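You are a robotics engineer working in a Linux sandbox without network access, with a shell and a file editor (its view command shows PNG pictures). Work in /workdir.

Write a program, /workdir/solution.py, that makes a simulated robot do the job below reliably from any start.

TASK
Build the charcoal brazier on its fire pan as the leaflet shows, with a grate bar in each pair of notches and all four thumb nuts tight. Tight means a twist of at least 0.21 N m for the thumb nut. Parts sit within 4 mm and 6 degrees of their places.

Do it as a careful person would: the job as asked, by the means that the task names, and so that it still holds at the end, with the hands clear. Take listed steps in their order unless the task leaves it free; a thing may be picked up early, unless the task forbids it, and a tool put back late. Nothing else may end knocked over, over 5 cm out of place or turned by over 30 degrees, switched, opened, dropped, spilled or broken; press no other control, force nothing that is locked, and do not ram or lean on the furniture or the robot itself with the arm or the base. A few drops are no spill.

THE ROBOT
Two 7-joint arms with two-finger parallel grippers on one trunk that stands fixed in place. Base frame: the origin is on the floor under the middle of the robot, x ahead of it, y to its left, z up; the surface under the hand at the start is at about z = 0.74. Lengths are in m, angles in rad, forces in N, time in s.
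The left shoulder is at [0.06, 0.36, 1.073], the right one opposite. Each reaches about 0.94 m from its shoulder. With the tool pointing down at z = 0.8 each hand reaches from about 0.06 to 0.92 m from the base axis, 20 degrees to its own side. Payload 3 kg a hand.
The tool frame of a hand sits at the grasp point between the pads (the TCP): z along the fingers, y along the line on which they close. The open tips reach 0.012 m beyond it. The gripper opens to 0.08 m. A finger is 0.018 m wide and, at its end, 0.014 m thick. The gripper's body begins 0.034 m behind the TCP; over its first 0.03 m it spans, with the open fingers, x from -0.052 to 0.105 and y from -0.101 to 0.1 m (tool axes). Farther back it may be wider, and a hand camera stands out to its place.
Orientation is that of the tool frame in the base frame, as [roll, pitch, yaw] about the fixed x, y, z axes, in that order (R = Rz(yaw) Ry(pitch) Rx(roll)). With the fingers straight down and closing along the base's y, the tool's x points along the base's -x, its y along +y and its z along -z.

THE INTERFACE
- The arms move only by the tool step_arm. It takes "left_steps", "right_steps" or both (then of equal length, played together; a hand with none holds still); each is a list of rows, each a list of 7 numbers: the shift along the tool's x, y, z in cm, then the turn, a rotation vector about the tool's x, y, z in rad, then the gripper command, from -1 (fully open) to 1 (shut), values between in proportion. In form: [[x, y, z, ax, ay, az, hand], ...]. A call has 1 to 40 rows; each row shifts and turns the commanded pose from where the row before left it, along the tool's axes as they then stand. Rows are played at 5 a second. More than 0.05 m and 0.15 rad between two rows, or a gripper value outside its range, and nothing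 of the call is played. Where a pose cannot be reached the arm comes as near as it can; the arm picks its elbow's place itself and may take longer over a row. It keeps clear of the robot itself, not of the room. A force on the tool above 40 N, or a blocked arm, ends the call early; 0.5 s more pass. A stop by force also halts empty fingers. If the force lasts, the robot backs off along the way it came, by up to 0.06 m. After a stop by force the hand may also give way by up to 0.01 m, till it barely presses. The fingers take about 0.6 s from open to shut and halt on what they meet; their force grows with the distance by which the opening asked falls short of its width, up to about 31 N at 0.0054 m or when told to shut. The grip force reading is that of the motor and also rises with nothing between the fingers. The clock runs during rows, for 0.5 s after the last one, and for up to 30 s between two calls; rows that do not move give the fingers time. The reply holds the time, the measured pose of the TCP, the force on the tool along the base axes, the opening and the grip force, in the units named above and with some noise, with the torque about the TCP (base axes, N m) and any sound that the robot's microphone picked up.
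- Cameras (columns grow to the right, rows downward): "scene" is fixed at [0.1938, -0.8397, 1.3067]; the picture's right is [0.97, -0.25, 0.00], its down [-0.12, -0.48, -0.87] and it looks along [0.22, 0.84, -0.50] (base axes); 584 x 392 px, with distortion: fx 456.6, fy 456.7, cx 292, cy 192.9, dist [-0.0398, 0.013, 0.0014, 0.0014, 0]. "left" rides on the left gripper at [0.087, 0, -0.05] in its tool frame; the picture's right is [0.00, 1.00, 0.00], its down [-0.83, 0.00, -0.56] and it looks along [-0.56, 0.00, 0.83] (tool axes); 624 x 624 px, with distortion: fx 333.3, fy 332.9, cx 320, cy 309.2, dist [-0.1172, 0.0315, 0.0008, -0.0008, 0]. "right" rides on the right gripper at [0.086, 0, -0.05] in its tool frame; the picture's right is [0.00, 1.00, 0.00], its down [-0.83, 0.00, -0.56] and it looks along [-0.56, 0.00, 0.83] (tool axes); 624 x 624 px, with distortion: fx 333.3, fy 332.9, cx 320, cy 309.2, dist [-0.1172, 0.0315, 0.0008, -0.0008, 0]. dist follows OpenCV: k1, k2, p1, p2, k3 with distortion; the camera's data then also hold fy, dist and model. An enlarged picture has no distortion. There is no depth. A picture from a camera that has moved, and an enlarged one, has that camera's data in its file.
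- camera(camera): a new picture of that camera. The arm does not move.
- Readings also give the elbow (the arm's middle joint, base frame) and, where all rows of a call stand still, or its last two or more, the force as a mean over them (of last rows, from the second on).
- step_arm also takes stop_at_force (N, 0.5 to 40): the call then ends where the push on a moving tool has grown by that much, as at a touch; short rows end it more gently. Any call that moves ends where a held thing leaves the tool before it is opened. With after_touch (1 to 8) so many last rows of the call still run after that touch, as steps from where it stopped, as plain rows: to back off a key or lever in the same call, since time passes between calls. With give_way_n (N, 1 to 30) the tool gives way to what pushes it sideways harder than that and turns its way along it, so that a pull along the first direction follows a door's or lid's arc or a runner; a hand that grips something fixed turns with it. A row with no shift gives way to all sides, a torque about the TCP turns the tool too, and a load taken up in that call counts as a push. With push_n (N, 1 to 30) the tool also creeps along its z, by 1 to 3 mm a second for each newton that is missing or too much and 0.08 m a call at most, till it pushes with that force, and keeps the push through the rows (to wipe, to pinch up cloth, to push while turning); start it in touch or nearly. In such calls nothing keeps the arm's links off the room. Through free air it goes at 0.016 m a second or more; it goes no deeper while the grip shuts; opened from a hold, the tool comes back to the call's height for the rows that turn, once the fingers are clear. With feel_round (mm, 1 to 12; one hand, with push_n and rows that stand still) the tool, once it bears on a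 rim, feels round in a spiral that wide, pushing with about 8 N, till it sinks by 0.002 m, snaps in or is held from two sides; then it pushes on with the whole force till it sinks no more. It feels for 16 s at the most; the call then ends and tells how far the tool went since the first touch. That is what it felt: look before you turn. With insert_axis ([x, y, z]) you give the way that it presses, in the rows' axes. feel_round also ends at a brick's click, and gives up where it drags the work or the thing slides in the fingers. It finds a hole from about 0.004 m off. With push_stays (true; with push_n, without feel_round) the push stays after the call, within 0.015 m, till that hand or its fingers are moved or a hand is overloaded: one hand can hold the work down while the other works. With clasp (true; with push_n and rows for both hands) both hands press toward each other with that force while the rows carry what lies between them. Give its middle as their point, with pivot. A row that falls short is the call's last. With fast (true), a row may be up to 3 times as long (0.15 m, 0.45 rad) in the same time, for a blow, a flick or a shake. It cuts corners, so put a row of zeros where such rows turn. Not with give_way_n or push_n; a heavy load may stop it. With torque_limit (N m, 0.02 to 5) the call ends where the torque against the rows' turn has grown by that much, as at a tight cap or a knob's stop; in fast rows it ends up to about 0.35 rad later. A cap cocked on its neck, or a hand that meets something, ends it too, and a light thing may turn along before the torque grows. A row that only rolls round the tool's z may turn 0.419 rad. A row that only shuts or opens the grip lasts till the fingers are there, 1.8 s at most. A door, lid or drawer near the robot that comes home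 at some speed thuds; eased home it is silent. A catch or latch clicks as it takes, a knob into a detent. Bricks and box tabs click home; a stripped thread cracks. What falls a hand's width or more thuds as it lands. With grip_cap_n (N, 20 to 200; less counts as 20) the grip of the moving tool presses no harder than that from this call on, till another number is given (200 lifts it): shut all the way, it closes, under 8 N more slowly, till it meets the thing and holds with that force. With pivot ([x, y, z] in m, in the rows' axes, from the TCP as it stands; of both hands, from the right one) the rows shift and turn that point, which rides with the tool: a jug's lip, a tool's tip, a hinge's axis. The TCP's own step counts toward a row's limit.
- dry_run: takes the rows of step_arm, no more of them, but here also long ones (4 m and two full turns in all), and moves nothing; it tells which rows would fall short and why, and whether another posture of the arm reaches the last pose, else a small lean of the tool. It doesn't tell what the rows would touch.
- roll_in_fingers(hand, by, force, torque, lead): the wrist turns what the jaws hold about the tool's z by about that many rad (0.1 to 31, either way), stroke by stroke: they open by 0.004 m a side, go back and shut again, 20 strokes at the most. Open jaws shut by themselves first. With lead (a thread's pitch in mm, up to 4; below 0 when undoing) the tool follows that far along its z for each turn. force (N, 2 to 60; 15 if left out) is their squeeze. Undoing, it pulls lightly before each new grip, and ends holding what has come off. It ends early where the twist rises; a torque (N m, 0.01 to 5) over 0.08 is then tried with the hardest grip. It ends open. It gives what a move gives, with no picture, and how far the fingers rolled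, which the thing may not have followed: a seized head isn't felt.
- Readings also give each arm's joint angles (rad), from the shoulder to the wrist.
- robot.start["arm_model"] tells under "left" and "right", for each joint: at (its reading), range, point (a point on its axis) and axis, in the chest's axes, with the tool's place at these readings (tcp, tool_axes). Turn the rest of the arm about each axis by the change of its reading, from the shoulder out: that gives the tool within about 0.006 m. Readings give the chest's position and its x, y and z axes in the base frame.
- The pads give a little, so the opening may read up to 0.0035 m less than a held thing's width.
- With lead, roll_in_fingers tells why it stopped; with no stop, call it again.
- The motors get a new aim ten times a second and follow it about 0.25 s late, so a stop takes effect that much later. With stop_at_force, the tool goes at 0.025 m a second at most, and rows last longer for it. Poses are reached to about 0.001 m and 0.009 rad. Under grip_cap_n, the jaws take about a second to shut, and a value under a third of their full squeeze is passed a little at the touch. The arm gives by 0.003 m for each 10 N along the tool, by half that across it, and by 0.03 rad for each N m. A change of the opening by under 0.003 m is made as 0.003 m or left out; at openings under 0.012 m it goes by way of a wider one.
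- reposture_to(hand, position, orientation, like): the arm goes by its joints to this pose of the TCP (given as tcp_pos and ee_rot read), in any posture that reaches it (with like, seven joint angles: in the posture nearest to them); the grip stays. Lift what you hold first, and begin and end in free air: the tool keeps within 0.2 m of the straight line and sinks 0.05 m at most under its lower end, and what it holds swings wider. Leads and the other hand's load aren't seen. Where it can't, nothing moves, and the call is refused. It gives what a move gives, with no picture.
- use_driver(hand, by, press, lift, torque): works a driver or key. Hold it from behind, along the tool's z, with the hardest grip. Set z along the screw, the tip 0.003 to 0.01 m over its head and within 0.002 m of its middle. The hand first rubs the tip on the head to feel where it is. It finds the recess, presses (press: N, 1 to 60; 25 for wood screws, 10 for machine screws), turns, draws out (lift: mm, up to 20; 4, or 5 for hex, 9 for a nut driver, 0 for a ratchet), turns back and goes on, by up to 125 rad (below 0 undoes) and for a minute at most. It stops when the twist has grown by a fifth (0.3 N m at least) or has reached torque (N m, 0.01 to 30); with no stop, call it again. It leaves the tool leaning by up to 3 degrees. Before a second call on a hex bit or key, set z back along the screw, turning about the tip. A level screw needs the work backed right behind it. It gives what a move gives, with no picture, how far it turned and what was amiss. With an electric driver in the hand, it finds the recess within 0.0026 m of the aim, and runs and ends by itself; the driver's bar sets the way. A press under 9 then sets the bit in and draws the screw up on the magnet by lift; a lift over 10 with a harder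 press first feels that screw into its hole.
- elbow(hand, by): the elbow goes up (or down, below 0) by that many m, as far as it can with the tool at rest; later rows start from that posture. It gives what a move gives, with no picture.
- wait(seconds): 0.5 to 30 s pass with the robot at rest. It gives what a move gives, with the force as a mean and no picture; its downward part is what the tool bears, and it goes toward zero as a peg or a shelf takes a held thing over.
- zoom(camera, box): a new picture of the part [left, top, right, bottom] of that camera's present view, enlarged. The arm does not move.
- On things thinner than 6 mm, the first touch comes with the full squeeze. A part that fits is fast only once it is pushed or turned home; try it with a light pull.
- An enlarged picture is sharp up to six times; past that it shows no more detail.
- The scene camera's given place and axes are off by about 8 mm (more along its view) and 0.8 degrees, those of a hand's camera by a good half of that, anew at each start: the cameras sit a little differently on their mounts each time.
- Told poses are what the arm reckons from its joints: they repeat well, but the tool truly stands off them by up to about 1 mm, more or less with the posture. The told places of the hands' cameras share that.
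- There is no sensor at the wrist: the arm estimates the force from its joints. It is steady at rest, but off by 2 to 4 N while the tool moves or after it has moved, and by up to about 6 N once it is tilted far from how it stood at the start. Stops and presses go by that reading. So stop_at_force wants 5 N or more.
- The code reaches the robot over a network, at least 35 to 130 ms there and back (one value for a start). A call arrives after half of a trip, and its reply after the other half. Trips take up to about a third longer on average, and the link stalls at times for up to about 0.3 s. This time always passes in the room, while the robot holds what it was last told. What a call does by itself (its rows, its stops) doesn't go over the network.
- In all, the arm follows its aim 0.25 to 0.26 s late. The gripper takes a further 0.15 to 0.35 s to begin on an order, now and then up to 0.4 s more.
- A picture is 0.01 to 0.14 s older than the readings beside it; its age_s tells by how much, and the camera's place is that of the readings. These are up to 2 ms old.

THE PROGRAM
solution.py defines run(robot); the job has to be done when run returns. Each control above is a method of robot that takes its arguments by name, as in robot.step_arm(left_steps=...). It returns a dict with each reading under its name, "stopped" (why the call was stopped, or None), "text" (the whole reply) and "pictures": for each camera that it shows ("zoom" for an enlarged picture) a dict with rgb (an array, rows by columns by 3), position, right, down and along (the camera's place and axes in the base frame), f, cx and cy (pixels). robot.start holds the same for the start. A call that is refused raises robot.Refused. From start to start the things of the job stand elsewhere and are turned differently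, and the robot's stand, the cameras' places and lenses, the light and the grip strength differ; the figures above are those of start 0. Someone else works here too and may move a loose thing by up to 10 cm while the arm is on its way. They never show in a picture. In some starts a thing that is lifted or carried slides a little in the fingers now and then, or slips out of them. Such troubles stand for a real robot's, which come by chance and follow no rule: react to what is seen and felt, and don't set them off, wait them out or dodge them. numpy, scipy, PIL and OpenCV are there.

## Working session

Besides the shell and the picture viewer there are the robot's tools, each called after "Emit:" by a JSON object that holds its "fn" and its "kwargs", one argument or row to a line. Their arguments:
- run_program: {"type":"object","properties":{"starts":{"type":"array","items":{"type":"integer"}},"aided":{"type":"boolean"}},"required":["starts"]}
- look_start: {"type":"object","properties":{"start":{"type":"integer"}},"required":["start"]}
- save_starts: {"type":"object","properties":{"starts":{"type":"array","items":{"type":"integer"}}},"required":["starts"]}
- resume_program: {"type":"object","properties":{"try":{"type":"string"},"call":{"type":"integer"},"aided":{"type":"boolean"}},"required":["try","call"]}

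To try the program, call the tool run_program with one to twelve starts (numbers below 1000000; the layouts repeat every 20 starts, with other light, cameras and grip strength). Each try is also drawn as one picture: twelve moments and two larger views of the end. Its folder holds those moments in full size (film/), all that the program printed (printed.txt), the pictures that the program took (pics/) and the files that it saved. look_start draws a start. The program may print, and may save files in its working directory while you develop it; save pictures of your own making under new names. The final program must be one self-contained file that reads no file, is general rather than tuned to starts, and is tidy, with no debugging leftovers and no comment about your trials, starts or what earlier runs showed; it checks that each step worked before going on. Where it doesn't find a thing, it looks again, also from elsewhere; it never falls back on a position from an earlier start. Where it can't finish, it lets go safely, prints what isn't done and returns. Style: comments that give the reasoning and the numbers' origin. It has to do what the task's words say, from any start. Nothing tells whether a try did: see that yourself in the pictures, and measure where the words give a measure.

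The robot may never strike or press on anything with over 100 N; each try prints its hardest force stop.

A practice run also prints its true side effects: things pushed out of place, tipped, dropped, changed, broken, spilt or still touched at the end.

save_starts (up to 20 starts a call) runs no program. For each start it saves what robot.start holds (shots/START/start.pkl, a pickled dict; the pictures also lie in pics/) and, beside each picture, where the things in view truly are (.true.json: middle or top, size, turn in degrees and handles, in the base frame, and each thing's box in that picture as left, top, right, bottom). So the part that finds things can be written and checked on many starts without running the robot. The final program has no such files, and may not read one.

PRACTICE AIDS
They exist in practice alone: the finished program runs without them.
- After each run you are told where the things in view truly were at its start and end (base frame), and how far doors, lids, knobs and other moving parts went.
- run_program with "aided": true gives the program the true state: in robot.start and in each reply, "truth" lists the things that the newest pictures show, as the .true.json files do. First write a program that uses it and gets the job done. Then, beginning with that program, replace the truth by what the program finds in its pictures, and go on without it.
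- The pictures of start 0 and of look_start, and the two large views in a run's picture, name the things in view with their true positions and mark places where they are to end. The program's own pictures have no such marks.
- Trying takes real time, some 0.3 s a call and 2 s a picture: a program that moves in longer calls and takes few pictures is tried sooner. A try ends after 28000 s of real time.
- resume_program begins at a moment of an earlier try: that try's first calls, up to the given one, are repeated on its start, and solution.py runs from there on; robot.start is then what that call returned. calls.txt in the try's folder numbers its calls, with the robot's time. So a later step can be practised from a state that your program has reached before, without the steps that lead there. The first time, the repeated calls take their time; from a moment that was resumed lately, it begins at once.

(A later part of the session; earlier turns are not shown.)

Emit:
{"fn": "run_program", "kwargs": {
  "starts": [11,12],
  "aided": true
}}

```text
start 11: the program ran to its end; ended at 102 s after 127 calls; force stops 0; side effects: none; picture: runs/007_start11/film.png
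truly, at the start (base frame, m): grooved post middle [0.595, 0.03, 0.785], turned 28.0 degrees; grate bar middle [0.241, 0.198, 0.748], turned 86.0 degrees; grooved post middle [0.48, -0.109, 0.785], turned 20.0 degrees; grate bar middle [0.291, 0.381, 0.748], turned -93.0 degrees; grooved post middle [0.393, -0.387, 0.785], turned -85.0 degrees; grate bar middle [0.34, 0.386, 0.748], turned -90.0 degrees; grooved post middle [0.336, -0.332, 0.785], turned 148.0 degrees; grate bar middle [0.378, 0.356, 0.748], turned -89.0 degrees; vented wind plate middle [0.512, -0.252, 0.791], turned -101.0 degrees; notched side plate middle [0.423, -0.235, 0.791], turned -101.0 degrees; top rail middle [0.427, 0.358, 0.744], turned -92.0 degrees; vented wind plate middle [0.556, -0.26, 0.791], turned -101.0 degrees; notched side plate middle [0.468, -0.243, 0.791], turned -101.0 degrees; top rail middle [0.502, 0.359, 0.744], turned -76.0 degrees; thumb nut middle [0.602, 0.25, 0.747], turned -171.0 degrees; thumb nut middle [0.335, -0.145, 0.747], turned -28.0 degrees
truly, at the end (base frame, m): grooved post middle [0.595, 0.03, 0.785], turned 28.0 degrees; grate bar middle [0.241, 0.198, 0.748], turned 86.0 degrees; grooved post middle [0.48, -0.109, 0.785], turned 20.0 degrees; grate bar middle [0.291, 0.381, 0.748], turned -93.0 degrees; grooved post middle [0.393, -0.387, 0.785], turned -85.0 degrees; grate bar middle [0.34, 0.386, 0.748], turned -90.0 degrees; grooved post middle [0.336, -0.332, 0.785], turned 148.0 degrees; grate bar middle [0.378, 0.356, 0.748], turned -89.0 degrees; vented wind plate middle [0.512, -0.252, 0.791], turned -101.0 degrees; notched side plate middle [0.423, -0.235, 0.791], turned -101.0 degrees; top rail middle [0.427, 0.358, 0.744],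 turned -92.0 degrees; vented wind plate middle [0.556, -0.26, 0.791], turned -101.0 degrees; notched side plate middle [0.468, -0.243, 0.791], turned -101.0 degrees; top rail middle [0.502, 0.359, 0.744], turned -76.0 degrees; thumb nut middle [0.602, 0.25, 0.747], turned -171.0 degrees; thumb nut middle [0.335, -0.145, 0.747], turned -28.0 degrees
left [0.444  0.0578 1.0699] None [0.524 0.    0.066 2.039 0.199 1.403 0.529] 0.75 0.64 0.74 0.61 
left [0.3929 0.0067 1.0699] None [ 0.658 -0.021  0.239  2.061 -0.213  1.386 -0.607] 0.75 0.64 0.76 0.61 
left [0.3418 0.0578 1.0699] None [ 0.876 -0.52   0.026  2.66  -0.368  0.812 -2.012] 0.69 0.67 0.76 0.61 
left [0.3929 0.0957 1.0729] None [ 0.637 -0.4    0.003  2.498  0.099  0.993 -0.983] 0.72 0.72 0.74 0.64 
left [0.355  0.0578 1.0729] None [ 0.368 -0.461  0.429  2.517  0.136  0.977  0.698] 0.77 0.68 0.57 0.62 
left [ 0.3114 -0.0569  0.9464] None [ 0.387  0.005  0.642  2.421 -0.007  0.719  1.03 ] 0.62 
left [0.2983 0.1593 0.9464] None [ 0.567 -0.546  0.157  2.96   0.134  0.721 -0.967] 0.62 
left [0.4744 0.1725 0.9464] None [ 0.648 -0.082 -0.225  2.522 -0.035  0.703 -2.693] 0.65 
left [ 0.4876 -0.0713  0.9464] None [ 0.876  0.321 -0.091  1.977  0.035  0.846 -0.805] 0.72 
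left err [-0.2815  3.5069  1.2518 -6.0398  6.7836 -1.462   0.0199 -0.1705  0.4442 -0.4267  0.9962 -0.0284  0.2682] pan [0.3994 0.0592 0.7412] -0.0008863414026388752 res [0.05 0.01 0.12 0.23 0.02 0.22 0.26 0.31 0.37 0.07 0.02 0.07 0.15 0.07 0.07 0.17 0.07 0.12 0.04 0.22 0.3  0.22 0.1  0.08] 39.87335658073425
right [0.4505 0.0592 1.0699] None [0.318 0.255 0.475 1.747 0.131 1.422 0.754] 0.76 0.56 0.81 0.63 
right [0.3994 0.1103 1.0699] None [ 0.443  0.346  0.658  1.651 -0.361  1.541 -0.394] 0.71 0.6 0.78 0.65 
right [0.3483 0.0592 1.0699] None [ 0.403 -0.243  0.618  2.361 -0.225  0.799 -1.981] 0.7 0.62 0.77 0.6 
right [0.3994 0.0213 1.0729] None [ 0.251 -0.175  0.553  2.25   0.197  0.977 -0.876] 0.7 0.51 0.69 0.61 
right [0.3615 0.0592 1.0729] None [ 0.044 -0.195  0.892  2.22   0.086  0.984  0.888] 0.76 0.53 0.62 0.64 
right [ 0.3181 -0.0557  0.9464] None [ 0.126 -0.332  0.78   2.691  0.353  0.721  0.606] 0.53 
right [0.3045 0.1881 0.9464] None [ 0.344  0.454  0.864  1.986 -0.433  0.899 -0.136] 0.56 
right [0.4806 0.1741 0.9464] None [ 0.129  0.791  0.986  1.625 -0.721  1.119 -1.836] 0.66 
right [ 0.4943 -0.0421  0.9464] None [-0.297  0.234  0.942  2.232 -0.278  0.791 -0.735] 0.57 
right err [ 2.2372  2.7919 -9.5191  9.0982  7.7222  3.6855 -0.0059  0.6753  0.7263 -0.0049 -0.8528  0.3401 -0.052 ] pan [0.3993 0.0603 0.7387] 1.396174232752448e-05 res [0.48 0.25 0.29 0.21 0.5  0.21 0.06 0.27 0.13 0.09 0.07 0.08 0.02 0.31 0.07 0.27 0.13 0.23 0.16 0.02 0.14 0.19 0.29 0.24] 40.35535407066345

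start 12: the program ran to its end; ended at 107 s after 127 calls; force stops 0; side effects: none; picture: runs/007_start12/film.png
truly, at the start (base frame, m): grooved post middle [0.472, -0.288, 0.785], turned -109.0 degrees; grate bar middle [0.225, 0.456, 0.748], turned -82.0 degrees; grooved post middle [0.293, -0.071, 0.785], turned 17.0 degrees; grate bar middle [0.294, 0.483, 0.748], turned -90.0 degrees; grooved post middle [0.422, -0.306, 0.785], turned -170.0 degrees; grate bar middle [0.336, 0.476, 0.748], turned -87.0 degrees; grooved post middle [0.347, -0.344, 0.785], turned 27.0 degrees; grate bar middle [0.386, 0.47, 0.748], turned -86.0 degrees; vented wind plate middle [0.55, -0.166, 0.791], turned -107.0 degrees; notched side plate middle [0.464, -0.14, 0.791], turned -107.0 degrees; top rail middle [0.437, 0.46, 0.744], turned -90.0 degrees; vented wind plate middle [0.594, -0.179, 0.791], turned -107.0 degrees; notched side plate middle [0.507, -0.153, 0.791], turned -107.0 degrees; top rail middle [0.598, 0.536, 0.744], turned -160.0 degrees; thumb nut middle [0.596, 0.291, 0.747], turned -62.0 degrees; thumb nut middle [0.238, 0.063, 0.747], turned 170.0 degrees
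truly, at the end (base frame, m): grooved post middle [0.472, -0.288, 0.785], turned -109.0 degrees; grate bar middle [0.225, 0.456, 0.748], turned -82.0 degrees; grooved post middle [0.293, -0.071, 0.785], turned 17.0 degrees; grate bar middle [0.294, 0.483, 0.748], turned -90.0 degrees; grooved post middle [0.422, -0.306, 0.785], turned -170.0 degrees; grate bar middle [0.336, 0.476, 0.748], turned -87.0 degrees; grooved post middle [0.347, -0.344, 0.785], turned 27.0 degrees; grate bar middle [0.386, 0.47, 0.748], turned -86.0 degrees; vented wind plate middle [0.55, -0.166, 0.791], turned -107.0 degrees; notched side plate middle [0.464, -0.14, 0.791], turned -107.0 degrees; top rail middle [0.437, 0.46, 0.744], turned -90.0 degrees; vented wind plate middle [0.594, -0.179, 0.791], turned -107.0 degrees; notched side plate middle [0.507, -0.153, 0.791], turned -107.0 degrees; top rail middle [0.598, 0.536, 0.744], turned -160.0 degrees; thumb nut middle [0.596, 0.291, 0.747], turned -62.0 degrees; thumb nut middle [0.238, 0.063, 0.747], turned 170.0 degrees
left [0.4454 0.1569 1.0699] None [ 0.344 -0.136  0.075  2.19   0.152  1.415  0.368] 0.75 0.63 0.75 0.67 
left [0.3944 0.1058 1.0699] None [ 0.546 -0.244  0.201  2.313 -0.216  1.312 -0.757] 0.74 0.62 0.73 0.67 
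left [0.3433 0.1569 1.0699] None [ 0.848 -0.803 -0.143  2.852 -0.447  0.866 -2.15 ] 0.74 0.62 0.71 0.61 
left [0.3944 0.1948 1.0729] None [ 0.559 -0.576 -0.129  2.628  0.021  1.045 -1.127] 0.69 0.75 0.72 0.69 
left [0.3565 0.1569 1.0729] None [ 0.253 -0.682  0.349  2.69   0.194  1.025  0.443] 0.64 0.58 0.57 0.63 
left [0.313  0.042  0.9464] None [ 0.298 -0.265  0.628  2.674  0.244  0.695  0.717] 0.64 
left [0.2996 0.2582 0.9464] None [-0.36  -1.133  0.976  3.032  0.93   1.197 -1.829] 0.64 
left [0.4757 0.2717 0.9464] None [-0.798 -0.307  1.037  2.602  0.403  0.74  -3.227] 0.65 
left [0.4892 0.0279 0.9464] None [-1.194 -0.627  1.782  2.176  0.761  0.97  -1.426] 0.74 
left err [ 1.2481  2.3273  1.4325 -3.9282  8.4733  4.0486  0.0116 -0.2821 -0.2743  0.018   0.0615  0.4794  0.0277] pan [0.3994 0.1607 0.7411] -0.0003024549235234517 res [0.04 0.22 0.07 0.08 0.13 0.16 0.16 0.13 0.19 0.15 0.13 0.08 0.21 0.13 0.1  0.07 0.03 0.03 0.09 0.03 0.18 0.07 0.16 0.08] 39.71916222572327
right [0.4505 0.1607 1.0699] None [0.421 0.546 0.572 1.382 0.    1.499 0.958] 0.7 0.63 0.79 0.66 
right [0.3994 0.2118 1.0699] None [ 0.644  0.726  0.726  1.122 -0.555  1.78  -0.286] 0.77 0.69 0.73 0.64 
right [0.3483 0.1607 1.0699] None [-0.154  0.37   1.417  1.993 -0.805  1.103 -1.531] 0.64 0.66 0.78 0.61 
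right [0.3994 0.1229 1.0729] None [-0.243  0.243  1.257  1.976 -0.208  1.014 -0.461] 0.72 0.64 0.67 0.56 
right [0.3615 0.1607 1.0729] None [ 0.185  0.222  0.944  1.895 -0.304  1.089  1.253] 0.74 0.64 0.59 0.62 
right [0.3182 0.0458 0.9464] None [ 0.065 -0.019  0.939  2.438  0.023  0.71   0.981] 0.55 
right [0.3044 0.2896 0.9464] None [ 0.506  0.813  0.934  1.538 -0.691  1.15   0.012] 0.67 
right [0.4806 0.2757 0.9464] None [ 0.436  1.091  1.019  1.096 -0.881  1.36  -1.819] 0.74 
right [0.4944 0.0595 0.9464] None [-0.183  0.571  1.045  1.96  -0.604  0.967 -0.412] 0.63 
right err [ 1.327  -2.2093 -5.8788 -1.6489  2.9588 -5.9981 -0.0046  0.4291  0.4754  0.5891 -0.0428  0.076  -0.2191] pan [0.3997 0.1611 0.7392] -5.8668231778044126e-05 res [0.14 0.08 0.11 0.14 0.24 0.17 0.1  0.09 0.03 0.06 0.03 0.07 0.14 0.09 0.04 0.07 0.03 0.09 0.   0.03 0.06 0.04 0.18 0.17] 44.86981177330017
```

```bash
cd /workdir; cat runs/007_start1[12]/printed.txt | cut -c1-330
```

```text
left [0.444  0.0578 1.0699] None [0.524 0.    0.066 2.039 0.199 1.403 0.529] 0.75 0.64 0.74 0.61 
left [0.3929 0.0067 1.0699] None [ 0.658 -0.021  0.239  2.061 -0.213  1.386 -0.607] 0.75 0.64 0.76 0.61 
left [0.3418 0.0578 1.0699] None [ 0.876 -0.52   0.026  2.66  -0.368  0.812 -2.012] 0.69 0.67 0.76 0.61 
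left [0.3929 0.0957 1.0729] None [ 0.637 -0.4    0.003  2.498  0.099  0.993 -0.983] 0.72 0.72 0.74 0.64 
left [0.355  0.0578 1.0729] None [ 0.368 -0.461  0.429  2.517  0.136  0.977  0.698] 0.77 0.68 0.57 0.62 
left [ 0.3114 -0.0569  0.9464] None [ 0.387  0.005  0.642  2.421 -0.007  0.719  1.03 ] 0.62 
left [0.2983 0.1593 0.9464] None [ 0.567 -0.546  0.157  2.96   0.134  0.721 -0.967] 0.62 
left [0.4744 0.1725 0.9464] None [ 0.648 -0.082 -0.225  2.522 -0.035  0.703 -2.693] 0.65 
left [ 0.4876 -0.0713  0.9464] None [ 0.876  0.321 -0.091  1.977  0.035  0.846 -0.805] 0.72 
left err [-0.2815  3.5069  1.2518 -6.0398  6.7836 -1.462   0.0199 -0.1705  0.4442 -0.4267  0.9962 -0.0284  0.2682] pan [0.3994 0.0592 0.7412] -0.0008863414026388752 res [0.05 0.01 0.12 0.23 0.02 0.22 0.26 0.31 0.37 0.07 0.02 0.07 0.15 0.07 0.07 0.17 0.07 0.12 0.04 0.22 0.3  0.22 0.1  0.08] 39.87335658073425
right [0.4505 0.0592 1.0699] None [0.318 0.255 0.475 1.747 0.131 1.422 0.754] 0.76 0.56 0.81 0.63 
right [0.3994 0.1103 1.0699] None [ 0.443  0.346  0.658  1.651 -0.361  1.541 -0.394] 0.71 0.6 0.78 0.65 
right [0.3483 0.0592 1.0699] None [ 0.403 -0.243  0.618  2.361 -0.225  0.799 -1.981] 0.7 0.62 0.77 0.6 
right [0.3994 0.0213 1.0729] None [ 0.251 -0.175  0.553  2.25   0.197  0.977 -0.876] 0.7 0.51 0.69 0.61 
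right [0.3615 0.0592 1.0729] None [ 0.044 -0.195  0.892  2.22   0.086  0.984  0.888] 0.76 0.53 0.62 0.64 
right [ 0.3181 -0.0557  0.9464] None [ 0.126 -0.332  0.78   2.691  0.353  0.721  0.606] 0.53 
right [0.3045 0.1881 0.9464] None [ 0.344  0.454  0.864  1.986 -0.433  0.899 -0.136] 0.56 
right [0.4806 0.1741 0.9464] None [ 0.129  0.791  0.986  1.625 -0.721  1.119 -1.836] 0.66 
right [ 0.4943 -0.0421  0.9464] None [-0.297  0.234  0.942  2.232 -0.278  0.791 -0.735] 0.57 
right err [ 2.2372  2.7919 -9.5191  9.0982  7.7222  3.6855 -0.0059  0.6753  0.7263 -0.0049 -0.8528  0.3401 -0.052 ] pan [0.3993 0.0603 0.7387] 1.396174232752448e-05 res [0.48 0.25 0.29 0.21 0.5  0.21 0.06 0.27 0.13 0.09 0.07 0.08 0.02 0.31 0.07 0.27 0.13 0.23 0.16 0.02 0.14 0.19 0.29 0.24] 40.35535407066345
left [0.4454 0.1569 1.0699] None [ 0.344 -0.136  0.075  2.19   0.152  1.415  0.368] 0.75 0.63 0.75 0.67 
left [0.3944 0.1058 1.0699] None [ 0.546 -0.244  0.201  2.313 -0.216  1.312 -0.757] 0.74 0.62 0.73 0.67 
left [0.3433 0.1569 1.0699] None [ 0.848 -0.803 -0.143  2.852 -0.447  0.866 -2.15 ] 0.74 0.62 0.71 0.61 
left [0.3944 0.1948 1.0729] None [ 0.559 -0.576 -0.129  2.628  0.021  1.045 -1.127] 0.69 0.75 0.72 0.69 
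left [0.3565 0.1569 1.0729] None [ 0.253 -0.682  0.349  2.69   0.194  1.025  0.443] 0.64 0.58 0.57 0.63 
left [0.313  0.042  0.9464] None [ 0.298 -0.265  0.628  2.674  0.244  0.695  0.717] 0.64 
left [0.2996 0.2582 0.9464] None [-0.36  -1.133  0.976  3.032  0.93   1.197 -1.829] 0.64 
left [0.4757 0.2717 0.9464] None [-0.798 -0.307  1.037  2.602  0.403  0.74  -3.227] 0.65 
left [0.4892 0.0279 0.9464] None [-1.194 -0.627  1.782  2.176  0.761  0.97  -1.426] 0.74 
left err [ 1.2481  2.3273  1.4325 -3.9282  8.4733  4.0486  0.0116 -0.2821 -0.2743  0.018   0.0615  0.4794  0.0277] pan [0.3994 0.1607 0.7411] -0.0003024549235234517 res [0.04 0.22 0.07 0.08 0.13 0.16 0.16 0.13 0.19 0.15 0.13 0.08 0.21 0.13 0.1  0.07 0.03 0.03 0.09 0.03 0.18 0.07 0.16 0.08] 39.71916222572327
right [0.4505 0.1607 1.0699] None [0.421 0.546 0.572 1.382 0.    1.499 0.958] 0.7 0.63 0.79 0.66 
right [0.3994 0.2118 1.0699] None [ 0.644  0.726  0.726  1.122 -0.555  1.78  -0.286] 0.77 0.69 0.73 0.64 
right [0.3483 0.1607 1.0699] None [-0.154  0.37   1.417  1.993 -0.805  1.103 -1.531] 0.64 0.66 0.78 0.61 
right [0.3994 0.1229 1.0729] None [-0.243  0.243  1.257  1.976 -0.208  1.014 -0.461] 0.72 0.64 0.67 0.56 
right [0.3615 0.1607 1.0729] None [ 0.185  0.222  0.944  1.895 -0.304  1.089  1.253] 0.74 0.64 0.59 0.62 
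right [0.3182 0.0458 0.9464] None [ 0.065 -0.019  0.939  2.438  0.023  0.71   0.981] 0.55 
right [0.3044 0.2896 0.9464] None [ 0.506  0.813  0.934  1.538 -0.691  1.15   0.012] 0.67 
right [0.4806 0.2757 0.9464] None [ 0.436  1.091  1.019  1.096 -0.881  1.36  -1.819] 0.74 
right [0.4944 0.0595 0.9464] None [-0.183  0.571  1.045  1.96  -0.604  0.967 -0.412] 0.63 
right err [ 1.327  -2.2093 -5.8788 -1.6489  2.9588 -5.9981 -0.0046  0.4291  0.4754  0.5891 -0.0428  0.076  -0.2191] pan [0.3997 0.1611 0.7392] -5.8668231778044126e-05 res [0.14 0.08 0.11 0.14 0.24 0.17 0.1  0.09 0.03 0.06 0.03 0.07 0.14 0.09 0.04 0.07 0.03 0.09 0.   0.03 0.06 0.04 0.18 0.17] 44.86981177330017
```

```bash
cd /workdir && ls && cat build.sh && cat src/a_base.py
```

```text
ba0.py
ba1.py
build.sh
dev.py
lib0.py
lv.py
meas.py
mont.py
pics
runs
shots
solution.py
src
start0
t_pan.py
tl.py
tmp
#!/bin/bash
cd /workdir; cat src/[a-y]_*.py $1 > solution.py; python3 -c "import ast;ast.parse(open('solution.py').read())"; wc -l solution.py
"""Build the charcoal brazier on its fire pan, in the order of the leaflet.

The hand cameras are first calibrated on the pan's four studs. Each part is then found by
matching its edges, gripped where the hand has room, measured in the fingers, lowered into
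its place under a force limit, and looked at again before the next one is fetched.

Lengths are in m, angles in rad. A pose is a 4 x 4 matrix. A part's frame lies in its middle,
x along it and z up. The hand's frame is the tool's, turned over so that z points to the wrist.
"""
import itertools

import cv2
import numpy as np
from scipy.optimize import least_squares
from scipy.spatial.transform import Rotation

MM = 0.001
TABLE_Z = 0.74


class Trouble(Exception):
    """A step did not work out; the text says how."""


# ---------------------------------------------------------------- geometry

def pose(x=0.0, y=0.0, z=0.0, yaw=0.0, tilt=0.0, lean=0.0):
    """Turned by yaw about z, then by tilt about the new y, then by lean about the new x."""
    T = np.eye(4)
    T[:3, :3] = Rotation.from_euler("ZYX", [yaw, tilt, lean]).as_matrix()
    T[:3, 3] = x, y, z
    return T


def angles(T):
    return Rotation.from_matrix(T[:3, :3]).as_euler("ZYX")


def yaw_of(T):
    return np.arctan2(T[1, 0], T[0, 0])


def wrap(angle, period=2 * np.pi):
    return (angle + period / 2) % period - period / 2


def inv(T):
    return np.linalg.inv(T)


def apply(T, points):
    return np.asarray(points) @ T[:3, :3].T + T[:3, 3]


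def shift(T, offset):
    """The pose moved along the base axes."""
    return pose(*offset) @ T


def nudge(step):
    """The pose (or stack of poses) for [shift, rotation vector]."""
    step = np.asarray(step, float)
    T = np.zeros(step.shape[:-1] + (4, 4))
    T[..., :3, :3] = Rotation.from_rotvec(step[..., 3:]).as_matrix()
    T[..., :3, 3], T[..., 3, 3] = step[..., :3], 1
    return T


def apart(A, B):
    """Distance and angle between two poses."""
    return np.linalg.norm(A[:3, 3] - B[:3, 3]), Rotation.from_matrix(A[:3, :3].T @ B[:3, :3]).magnitude()


def box(x, y, z):
    """Lower and upper corner, from ranges in mm; one number stands for plus and minus it."""
    return np.array([(-r, r) if np.isscalar(r) else sorted(r) for r in (x, y, z)], float).T * MM


def box_distance(points, bounds):
    """Signed distance of points from a box."""
    out = np.maximum(bounds[0] - points, points - bounds[1])
    return np.linalg.norm(np.maximum(out, 0), axis=-1) + np.minimum(out.max(axis=-1), 0)


def box_hides(points, eye, bounds):
    """Which points the box hides from the eye. It is shrunk so as to spare its own surface."""
    ray = eye - points
    ray = np.where(np.abs(ray) < 1e-9, 1e-9, ray)
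    a, b = (bounds[0] + 0.2 * MM - points) / ray, (bounds[1] - 0.2 * MM - points) / ray
    return np.maximum(np.minimum(a, b).max(axis=-1), 0) < np.minimum(np.maximum(a, b).min(axis=-1), 1)


def box_skin(bounds, gap=6 * MM):
    """Points all over the surface of a box."""
    axes = [np.linspace(lo, hi, int((hi - lo) / gap) + 2) for lo, hi in bounds.T]
    grid = np.stack(np.meshgrid(*axes), -1).reshape(-1, 3)
    return grid[box_distance(grid, bounds) > -1e-9]


# ---------------------------------------------------------------- the parts' shapes

def line(corners, gap, closed=True):
    """Samples [point, tangent] along a polyline given in mm."""
    corners = np.array(corners, float)
    rows = []
    for a, b in zip(corners, np.roll(corners, -1, 0) if closed else corners[1:]):
        length = np.linalg.norm(b - a)
        count = max(1, round(length / gap))
        rows += [np.r_[(a + (b - a) * (i + 0.5) / count) * MM, (b - a) / length] for i in range(count)]
    return np.array(rows)


def ring(radius, z, count, x=0.0):
    """Samples [point, tangent] round a level circle given in mm."""
    t = np.linspace(0, 2 * np.pi, count, endpoint=False)
    return np.c_[(x + radius * np.cos(t)) * MM, radius * np.sin(t) * MM, np.full(count, z * MM),
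                 -np.sin(t), np.cos(t), np.zeros(count)]


def oblong(x0, x1, y, z, gap):
    return line([(x0, -y, z), (x1, -y, z), (x1, y, z), (x0, y, z)], gap)


def box_edges(x0, x1, y, z, gap):
    uprights = [line([(u, v, -z), (u, v, z)], gap, False) for u in (x0, x1) for v in (-y, y)]
    return np.vstack([oblong(x0, x1, y, z, gap), oblong(x0, x1, y, -z, gap)] + uprights)


class Shape:
    """What is known of a kind of thing: its sharp edges, its bulk as boxes, and the turn about
    z after which it looks the same. A round thing has a drum (radius, bottom, top in mm),
    whose outline depends on where it is seen from."""

    def __init__(self, name, edges, boxes, period, drum=None):
        self.name, self.edges, self.boxes = name, np.vstack(edges), boxes
        self.period, self.drum = period, drum
        self.half = np.abs(boxes).max(axis=(0, 1))
        self.skin = np.vstack([box_skin(b) for b in boxes])
        if drum:
            self.skin = self.skin[np.hypot(*self.skin[:, :2].T) < 1.15 * drum[0] * MM]

    def seen_from(self, eye):
        """The edge samples that the thing does not itself hide from an eye in its own frame."""
        if self.drum:
            radius, bottom, top = self.drum
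            side = np.array([-eye[1], eye[0]]) / np.hypot(*eye[:2]) * radius
            foot = ring(radius, bottom, 32)
            flanks = [line([(*u, bottom), (*u, top)], 2.5, False) for u in (side, -side)]
            return np.vstack([self.edges, foot[foot[:, :2] @ eye[:2] > (radius * MM) ** 2]] + flanks)
        hidden = np.any([box_hides(self.edges[:, :3], eye, b) for b in self.boxes], axis=0)
        return self.edges[~hidden]


def post_shape():
    """26 mm square, 90 mm tall, bore 9 mm. Each face has a groove 6 mm deep and 3.7 mm wide,
    which flares to 7 mm at the top."""
    face = [line([(13, -13, 45), (13, -3.5, 45), (7, -3.5, 45), (7, 3.5, 45), (13, 3.5, 45), (13, 13, 45)], 2, False),
            line([(13, -13, 45), (13, -13, -45), (13, -1.85, -45), (13, -1.85, 41)], 6, False),
            line([(13, 13, -45), (13, 1.85, -45), (13, 1.85, 41)], 6, False)]
    face = np.vstack(face)
    turns = [pose(yaw=i * np.pi / 2)[:3, :3] for i in range(4)]
    faces = [np.c_[face[:, :3] @ R.T, face[:, 3:] @ R.T] for R in turns]
    return Shape("post", faces + [ring(4.5, 45, 16)], [box(13, 13, 45)], np.pi / 2)


def plate_shape(name, half, notches=(), vents=()):
    """3 mm sheet, 86 mm tall, corners cut by 4 mm. Notches are 11 mm wide and 10.5 mm deep and
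    flare by 2 mm; vents are 8 mm wide."""
    top = [(-half, 39), (4 - half, 43)]
    for x in notches:
        top += [(x - 7.5, 43), (x - 5.5, 40), (x - 5.5, 32.5), (x + 5.5, 32.5), (x + 5.5, 40), (x + 7.5, 43)]
    top += [(half - 4, 43), (half, 39)]
    outline = top + [(half, -39), (half - 4, -43), (4 - half, -43), (-half, -39)]
    edges = [line([(x, y, z) for x, z in outline], 4) for y in (-1.5, 1.5)]
    edges += [line([(x, -1.5, z), (x, 1.5, z)], 1, False) for x, z in top]
    edges += [line([(x + u, y, -17), (x + u, y, 17)], 11, False) for x in vents for u in (-4, 4) for y in (-1.5, 1.5)]
    ends = [-half] + [x + u for x in notches for u in (-5.5, 5.5)] + [half]
    teeth = [box(span, 1.5, (32, 43)) for span in zip(ends[::2], ends[1::2])]
    return Shape(name, edges, [box(half, 1.5, (-43, 32.5))] + teeth, np.pi)


# All sizes were measured in pictures of the parts, rectified with a calibrated camera.
NOTCHES = (-60, -20, 20, 60)
POST = post_shape()
WIND = plate_shape("vented wind plate", 107, vents=range(-72, 73, 24))
SIDE = plate_shape("notched side plate", 87, notches=NOTCHES)
BAR = Shape("grate bar", [box_edges(-118, 118, 5, 5, 6), box_edges(-124, -118, 8, 8, 3), box_edges(118, 124, 8, 8, 3)],
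            [box(118, 5, 5), box((-124, -118), 8, 8), box((118, 124), 8, 8)], np.pi)
RAIL = Shape("top rail", [box_edges(-108, 108, 13, 4, 5), ring(4.7, 4, 16, -95), ring(4.7, 4, 16, 95)],
             [box(108, 13, 4)], np.pi)
NUT = Shape("thumb nut", [ring(12.9, 7, 40), ring(4.3, 7, 24)], [box(13, 13, 7)], 0, drum=(12.9, -7, 7))
# A stud's frame lies in its tip: a flat of 6 mm, chamfered to 8 mm, then the bright thread.
STUD = Shape("stud", [ring(3, 0, 40), ring(4, -1, 16)], [box(4, 4, (-114, 0))], 0, drum=(4, -14, -1))
# The pan's frame lies on the table under its middle, y along its longer side.
PAN = Shape("fire pan", [oblong(-114, 114, 134, 31, 6)], [box(114, 134, (0, 23))]
            + [box((s * 110, s * 114), 134, (0, 31)) for s in (-1, 1)]
            + [box(114, (s * 130, s * 134), (0, 31)) for s in (-1, 1)], np.pi)
STUD_XY = np.array([(-95, -115), (-95, 115), (95, -115), (95, 115)]) * MM
STUD_TOP = 137 * MM
PAN_FLOOR = 23 * MM


class Thing:
    """A shape at a pose in the base frame."""

    def __init__(self, shape, T):
        self.shape, self.T = shape, T

    @property
    def at(self):
        return self.T[:3, 3]

    def hides(self, points, eye):
        back = inv(self.T)
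        points, eye = apply(back, points), apply(back, eye)
        return np.any([box_hides(points, eye, b) for b in self.shape.boxes], axis=0)

    def distance(self, points):
        points = apply(inv(self.T), points)
        return np.min([box_distance(points, b) for b in self.shape.boxes], axis=0)


def studs_of(pan):
    return [Thing(STUD, pan.T @ pose(x, y, STUD_TOP)) for x, y in STUD_XY]


def hand_boxes(opening):
    """The hand in its own frame, after the robot's description: the fingers (which thicken
    toward their roots), the body, the camera and the wrist."""
    inner = opening / MM / 2
    fingers = [box(width, (s * inner, s * (inner + thick)), z) for s in (-1, 1)
               for width, thick, z in ((9, 14, (-12, 8)), (10, 21, (8, 20)), (11, 27, (20, 34)))]
    return fingers + [box(33, 102, (34, 105)), box((-105, -33), 22, (34, 105)), box(52, 52, (85, 260))]
```

```bash
cd /workdir && cat src/b_vision.py
```

```text
# ---------------------------------------------------------------- seeing

def edge_field(rgb, blur):
    """The direction of the edges in a picture as (cos, sin) of the doubled angle. Taken from
    the logarithm of the colours and saturating at a step of some 10 %, it is nearly the same
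    in sun and shade, and it averages to zero over grain."""
    image = np.log(cv2.GaussianBlur(rgb.astype(np.float32), (0, 0), blur) + 20)
    gx, gy = cv2.Sobel(image, -1, 1, 0) / 8, cv2.Sobel(image, -1, 0, 1) / 8
    xx, yy, xy = (gx * gx).sum(2), (gy * gy).sum(2), (gx * gy).sum(2)
    return np.dstack([xx - yy, 2 * xy]) / (xx + yy + (0.04 / max(blur, 1)) ** 2)[..., None]


def doubled(tangents):
    """What edge_field shows on an edge that runs along these directions of the picture."""
    u, v = tangents[..., 0], tangents[..., 1]
    return np.stack([v * v - u * u, -2 * u * v], -1) / (u * u + v * v + 1e-12)[..., None]


def sample(image, uv):
    uv = np.clip(uv, -9, 9999).astype(np.float32)
    return cv2.remap(image, uv[..., 0], uv[..., 1], cv2.INTER_LINEAR, borderMode=cv2.BORDER_REPLICATE)


class View:
    """A picture of a hand's camera, with where the camera truly was."""

    def __init__(self, picture, arm):
        self.rgb, self.arm = picture["rgb"], arm
        self.f = np.array([picture["f"], picture.get("fy", picture["f"])])
        self.centre = np.array([picture["cx"], picture["cy"]])
        self.dist = picture.get("dist")
        self.told = np.eye(4)
        axes = np.array([picture[key] for key in ("right", "down", "along")]).T
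        self.told[:3, :3], self.told[:3, 3] = Rotation.from_matrix(axes).as_matrix(), picture["position"]
        self.told_hand, self.joint_axes, self.opening = arm.told, arm.joint_axes(), arm.opening
        self.fields = {}
        self.correct(arm.errors)

    def correct(self, errors):
        """Apply a calibration: six errors of the camera's mount, seven of the joints' zeros."""
        arm_error = nudge(errors[6:] @ self.joint_axes)
        self.T, self.hand = arm_error @ self.told @ nudge(errors[:6]), arm_error @ self.told_hand
        self.eye = self.T[:3, 3]

    def project(self, points):
        local = (points - self.eye) @ self.T[:3, :3]
        depth = np.maximum(local[..., 2], 1e-3)
        x, y = np.clip(local[..., 0] / depth, -2, 2), np.clip(local[..., 1] / depth, -2, 2)
        if self.dist is not None:
            k1, k2, p1, p2, k3 = self.dist
            r2 = x * x + y * y
            k = 1 + r2 * (k1 + r2 * (k2 + r2 * k3))
            x, y = (x * k + 2 * p1 * x * y + p2 * (r2 + 2 * x * x),
                    y * k + p1 * (r2 + 2 * y * y) + 2 * p2 * x * y)
        return np.stack([x, y], -1) * self.f + self.centre

    def scale(self, points):
        """Pixels to the metre at these points."""
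        return self.f[0] / np.maximum((points - self.eye) @ self.T[:3, 2], 1e-3)

    def shows(self, points, screens=()):
        """Which points lie in the picture, hidden neither by the hand nor by the screens."""
        uv = self.project(points)
        seen = np.all((uv > 4) & (uv < np.array(self.rgb.shape[1::-1]) - 5), axis=-1)
        back = inv(self.hand)
        local, eye = apply(back, points), apply(back, self.eye)
        for bounds in hand_boxes(self.opening)[:7]:
            seen &= ~box_hides(local, eye, bounds + [[-MM], [MM]])
        for thing in screens:
            seen &= ~thing.hides(points, self.eye)
        return seen

    def field(self, blur):
        blur = 2 ** (round(2 * np.log2(max(blur, 0.7))) / 2)
        if blur not in self.fields:
            self.fields[blur] = edge_field(self.rgb, blur)
        return self.fields[blur]

    def edges_of(self, shape, T, screens=()):
        """The edge samples of a thing that this picture should show, in the thing's frame."""
        edges = shape.seen_from(apply(inv(T), self.eye))
        return edges[self.shows(apply(T, edges[:, :3]), screens)]

    def trace(self, edges, poses):
        """Where edge samples fall in the picture, and their directions there, for a stack of poses."""
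        R, p = np.swapaxes(poses[..., :3, :3], -1, -2), poses[..., None, :3, 3]
        points = edges[:, :3] @ R + p
        uv = self.project(points)
        return uv, self.project(points + edges[:, 3:] @ R * 1e-4) - uv

    def agreement(self, edges, poses, blur):
        """For each pose and sample: 1 where the picture has an edge that way, about 0 by chance."""
        uv, along = self.trace(edges, poses)
        field = self.field(blur * np.median(self.scale(apply(poses[0], edges[:, :3]))))
        return (sample(field, uv) * doubled(along)).sum(-1)

    def nearest_edges(self, edges, T, reach):
        """For each sample the strongest edge within reach across it: its pixel, normal and weight."""
        uv, along = self.trace(edges, T)
        normal = along[:, ::-1] * [1, -1] / (np.linalg.norm(along, axis=1)[:, None] + 1e-12)
        span = np.maximum(reach * self.scale(apply(T, edges[:, :3])), 1.5)
        steps = np.linspace(-1.2, 1.2, 25)
        image = np.log(cv2.GaussianBlur(self.rgb.astype(np.float32), (0, 0), max(0.7, np.median(span) / 8)) + 20)
        profile = sample(image, uv[:, None] + normal[:, None] * (span[:, None] * steps)[..., None])
        slope = np.linalg.norm(profile[:, 2:] - profile[:, :-2], axis=2)
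        best = (np.sqrt(slope) * np.exp(-0.5 * steps[1:-1] ** 2)).argmax(1).clip(2, 20)
        around = best[:, None] + np.arange(-2, 3)
        peak = np.take_along_axis(slope, around, 1) ** 2 + 1e-12
        offset = (peak * steps[1:-1][around]).sum(1) / peak.sum(1) * span
        return uv + normal * offset[:, None], normal, np.minimum(np.sqrt(peak.sum(1)) / 0.08, 1)


def fit(views, shape, T, freedom, screens=(), about=None, step=MM):
    """Fit a thing's edges to pictures. freedom gives how far it may be off in each of x, y, z
    and the turns about them, in the frame about (its own, if none is given). A grid search
    with that step finds the place, least squares on the edges refines it. Returns the pose
    and how well its edges agree with the pictures, from about 0 to 1."""
    about = T if about is None else about
    inside, freedom = inv(about) @ T, np.array(freedom, float)
    free = np.flatnonzero(freedom)
    lever = np.linalg.norm(apply(inside, shape.edges[:, :3]), axis=1).mean()
    unit = np.r_[np.ones(3), np.full(3, 1 / lever)]

    def posed(x):
        full = np.zeros(np.shape(x)[:-1] + (6,))
        full[..., free] = x * unit[free]
        return about @ nudge(full) @ inside

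    def visible(at):
        pairs = [(view, view.edges_of(shape, at, screens)) for view in views]
        return [(view, edges) for view, edges in pairs if len(edges) >= 8]

    x, span = np.zeros(len(free)), freedom[free] / unit[free]
    while True:
        # Where the grid would be too large, a coarser one is searched first.
        coarse = max(step, (np.prod(2 * span + step) / 6000) ** (1 / len(free)))
        counts = np.ceil(span / coarse)
        grid = x + np.array(list(itertools.product(*[np.arange(-n, n + 1) for n in counts]))) * coarse
        pairs = visible(posed(x))
        if not pairs:
            return T, 0.0
        poses = posed(grid)
        thin = 1 + sum(len(edges) for _, edges in pairs) // 250
        x = grid[sum(view.agreement(edges[::thin], poses, coarse / 2).sum(1) for view, edges in pairs).argmax()]
        if coarse <= step:
            break
        span = np.minimum(span, 2 * coarse)

    for reach in (1.5 * step, step, 0.6 * step):
        at = posed(x)
        found = [(view, edges, *view.nearest_edges(edges, at, reach), view.scale(apply(at, edges[:, :3])))
                 for view, edges in visible(at)]

        def misfit(trial, start=x, found=found):
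            trial_pose = posed(trial)
            rows = [((view.project(apply(trial_pose, edges[:, :3])) - pixel) * normal).sum(1) * weight / scale
                    for view, edges, pixel, normal, weight, scale in found]
            return np.concatenate(rows + [0.2 * (trial - start)]) / reach

        x = least_squares(misfit, x, loss="cauchy", f_scale=0.25, x_scale=MM, max_nfev=12).x
    return posed(x), score(views, shape, posed(x), screens, step / 3)


def score(views, shape, T, screens=(), blur=MM / 3):
    """How well the pictures agree with a thing at that pose, from about 0 to 1."""
    pairs = [(view, view.edges_of(shape, T, screens)) for view in views]
    marks = [view.agreement(edges, T[None], blur)[0] for view, edges in pairs if len(edges) >= 8]
    return float(np.concatenate(marks).mean()) if marks else 0.0


class Plan:
    """Pictures rectified onto a level plane and merged. Edges that truly lie at that height
    fall together, all others fade."""

    def __init__(self, views, z, low, high, pixel):
        self.low, self.pixel = np.array(low, float), pixel
        xs, ys = np.arange(low[0], high[0], pixel), np.arange(low[1], high[1], pixel)
        points = np.dstack(np.meshgrid(xs, ys) + (np.full((len(ys), len(xs)), z),))
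        self.field, total = np.zeros(points.shape[:2] + (2,), np.float32), np.full(points.shape[:2], 1e-3, np.float32)
        for view in views:
            sparse = points[::4, ::4]
            rays = sparse - view.eye
            # Steep, near views show the most.
            weight = view.shows(sparse) * (rays[..., 2] / np.linalg.norm(rays, axis=2)) ** 4
            weight = cv2.resize(cv2.erode(weight.astype(np.float32), np.ones((3, 3))), points.shape[1::-1])
            blur = max(0.01, 0.4 * pixel * view.f[0] / (view.eye[2] - z) - 0.4)
            flat = sample(cv2.GaussianBlur(view.rgb, (0, 0), blur), view.project(points))
            self.field += edge_field(flat, 0.7) * weight[..., None]
            total += weight
        self.field /= total[..., None]

    def matches(self, edges, yaws, count, spacing):
        """The best places for a level outline, as (x, y, yaw), no two within spacing."""
        best, best_yaw = np.full(self.field.shape[:2], -1.0), np.zeros(self.field.shape[:2])
        for yaw in yaws:
            R = pose(yaw=yaw)[:2, :2]
            spots = edges[:, :2] @ R.T / self.pixel
            middle = np.ceil(np.abs(spots).max(0)).astype(int) + 1
            corner, rest = np.floor(spots).astype(int) + middle, spots % 1
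            kernel = np.zeros((*(2 * middle[::-1] + 1), 2), np.float32)
            for du, dv in itertools.product((0, 1), repeat=2):
                share = np.abs(1 - du - rest[:, 0]) * np.abs(1 - dv - rest[:, 1]) / len(edges)
                np.add.at(kernel, (corner[:, 1] + dv, corner[:, 0] + du), doubled(edges[:, 3:5] @ R.T) * share[:, None])
            match = sum(cv2.filter2D(self.field[..., i], -1, kernel[..., i], borderType=cv2.BORDER_CONSTANT) for i in (0, 1))
            best_yaw[match > best] = yaw
            best = np.maximum(best, match)
        places = []
        for _ in range(count):
            v, u = np.unravel_index(best.argmax(), best.shape)
            places.append((*(self.low + np.array([u, v]) * self.pixel), best_yaw[v, u], best[v, u]))
            spread = pose(yaw=best_yaw[v, u])[:2, :2] @ (np.array([[1, 1, -1, -1], [1, -1, -1, 1]]) * np.array(spacing)[:, None])
            cv2.fillConvexPoly(best, np.round(spread.T / self.pixel + [u, v]).astype(np.int32), -1.0)
        return places
```

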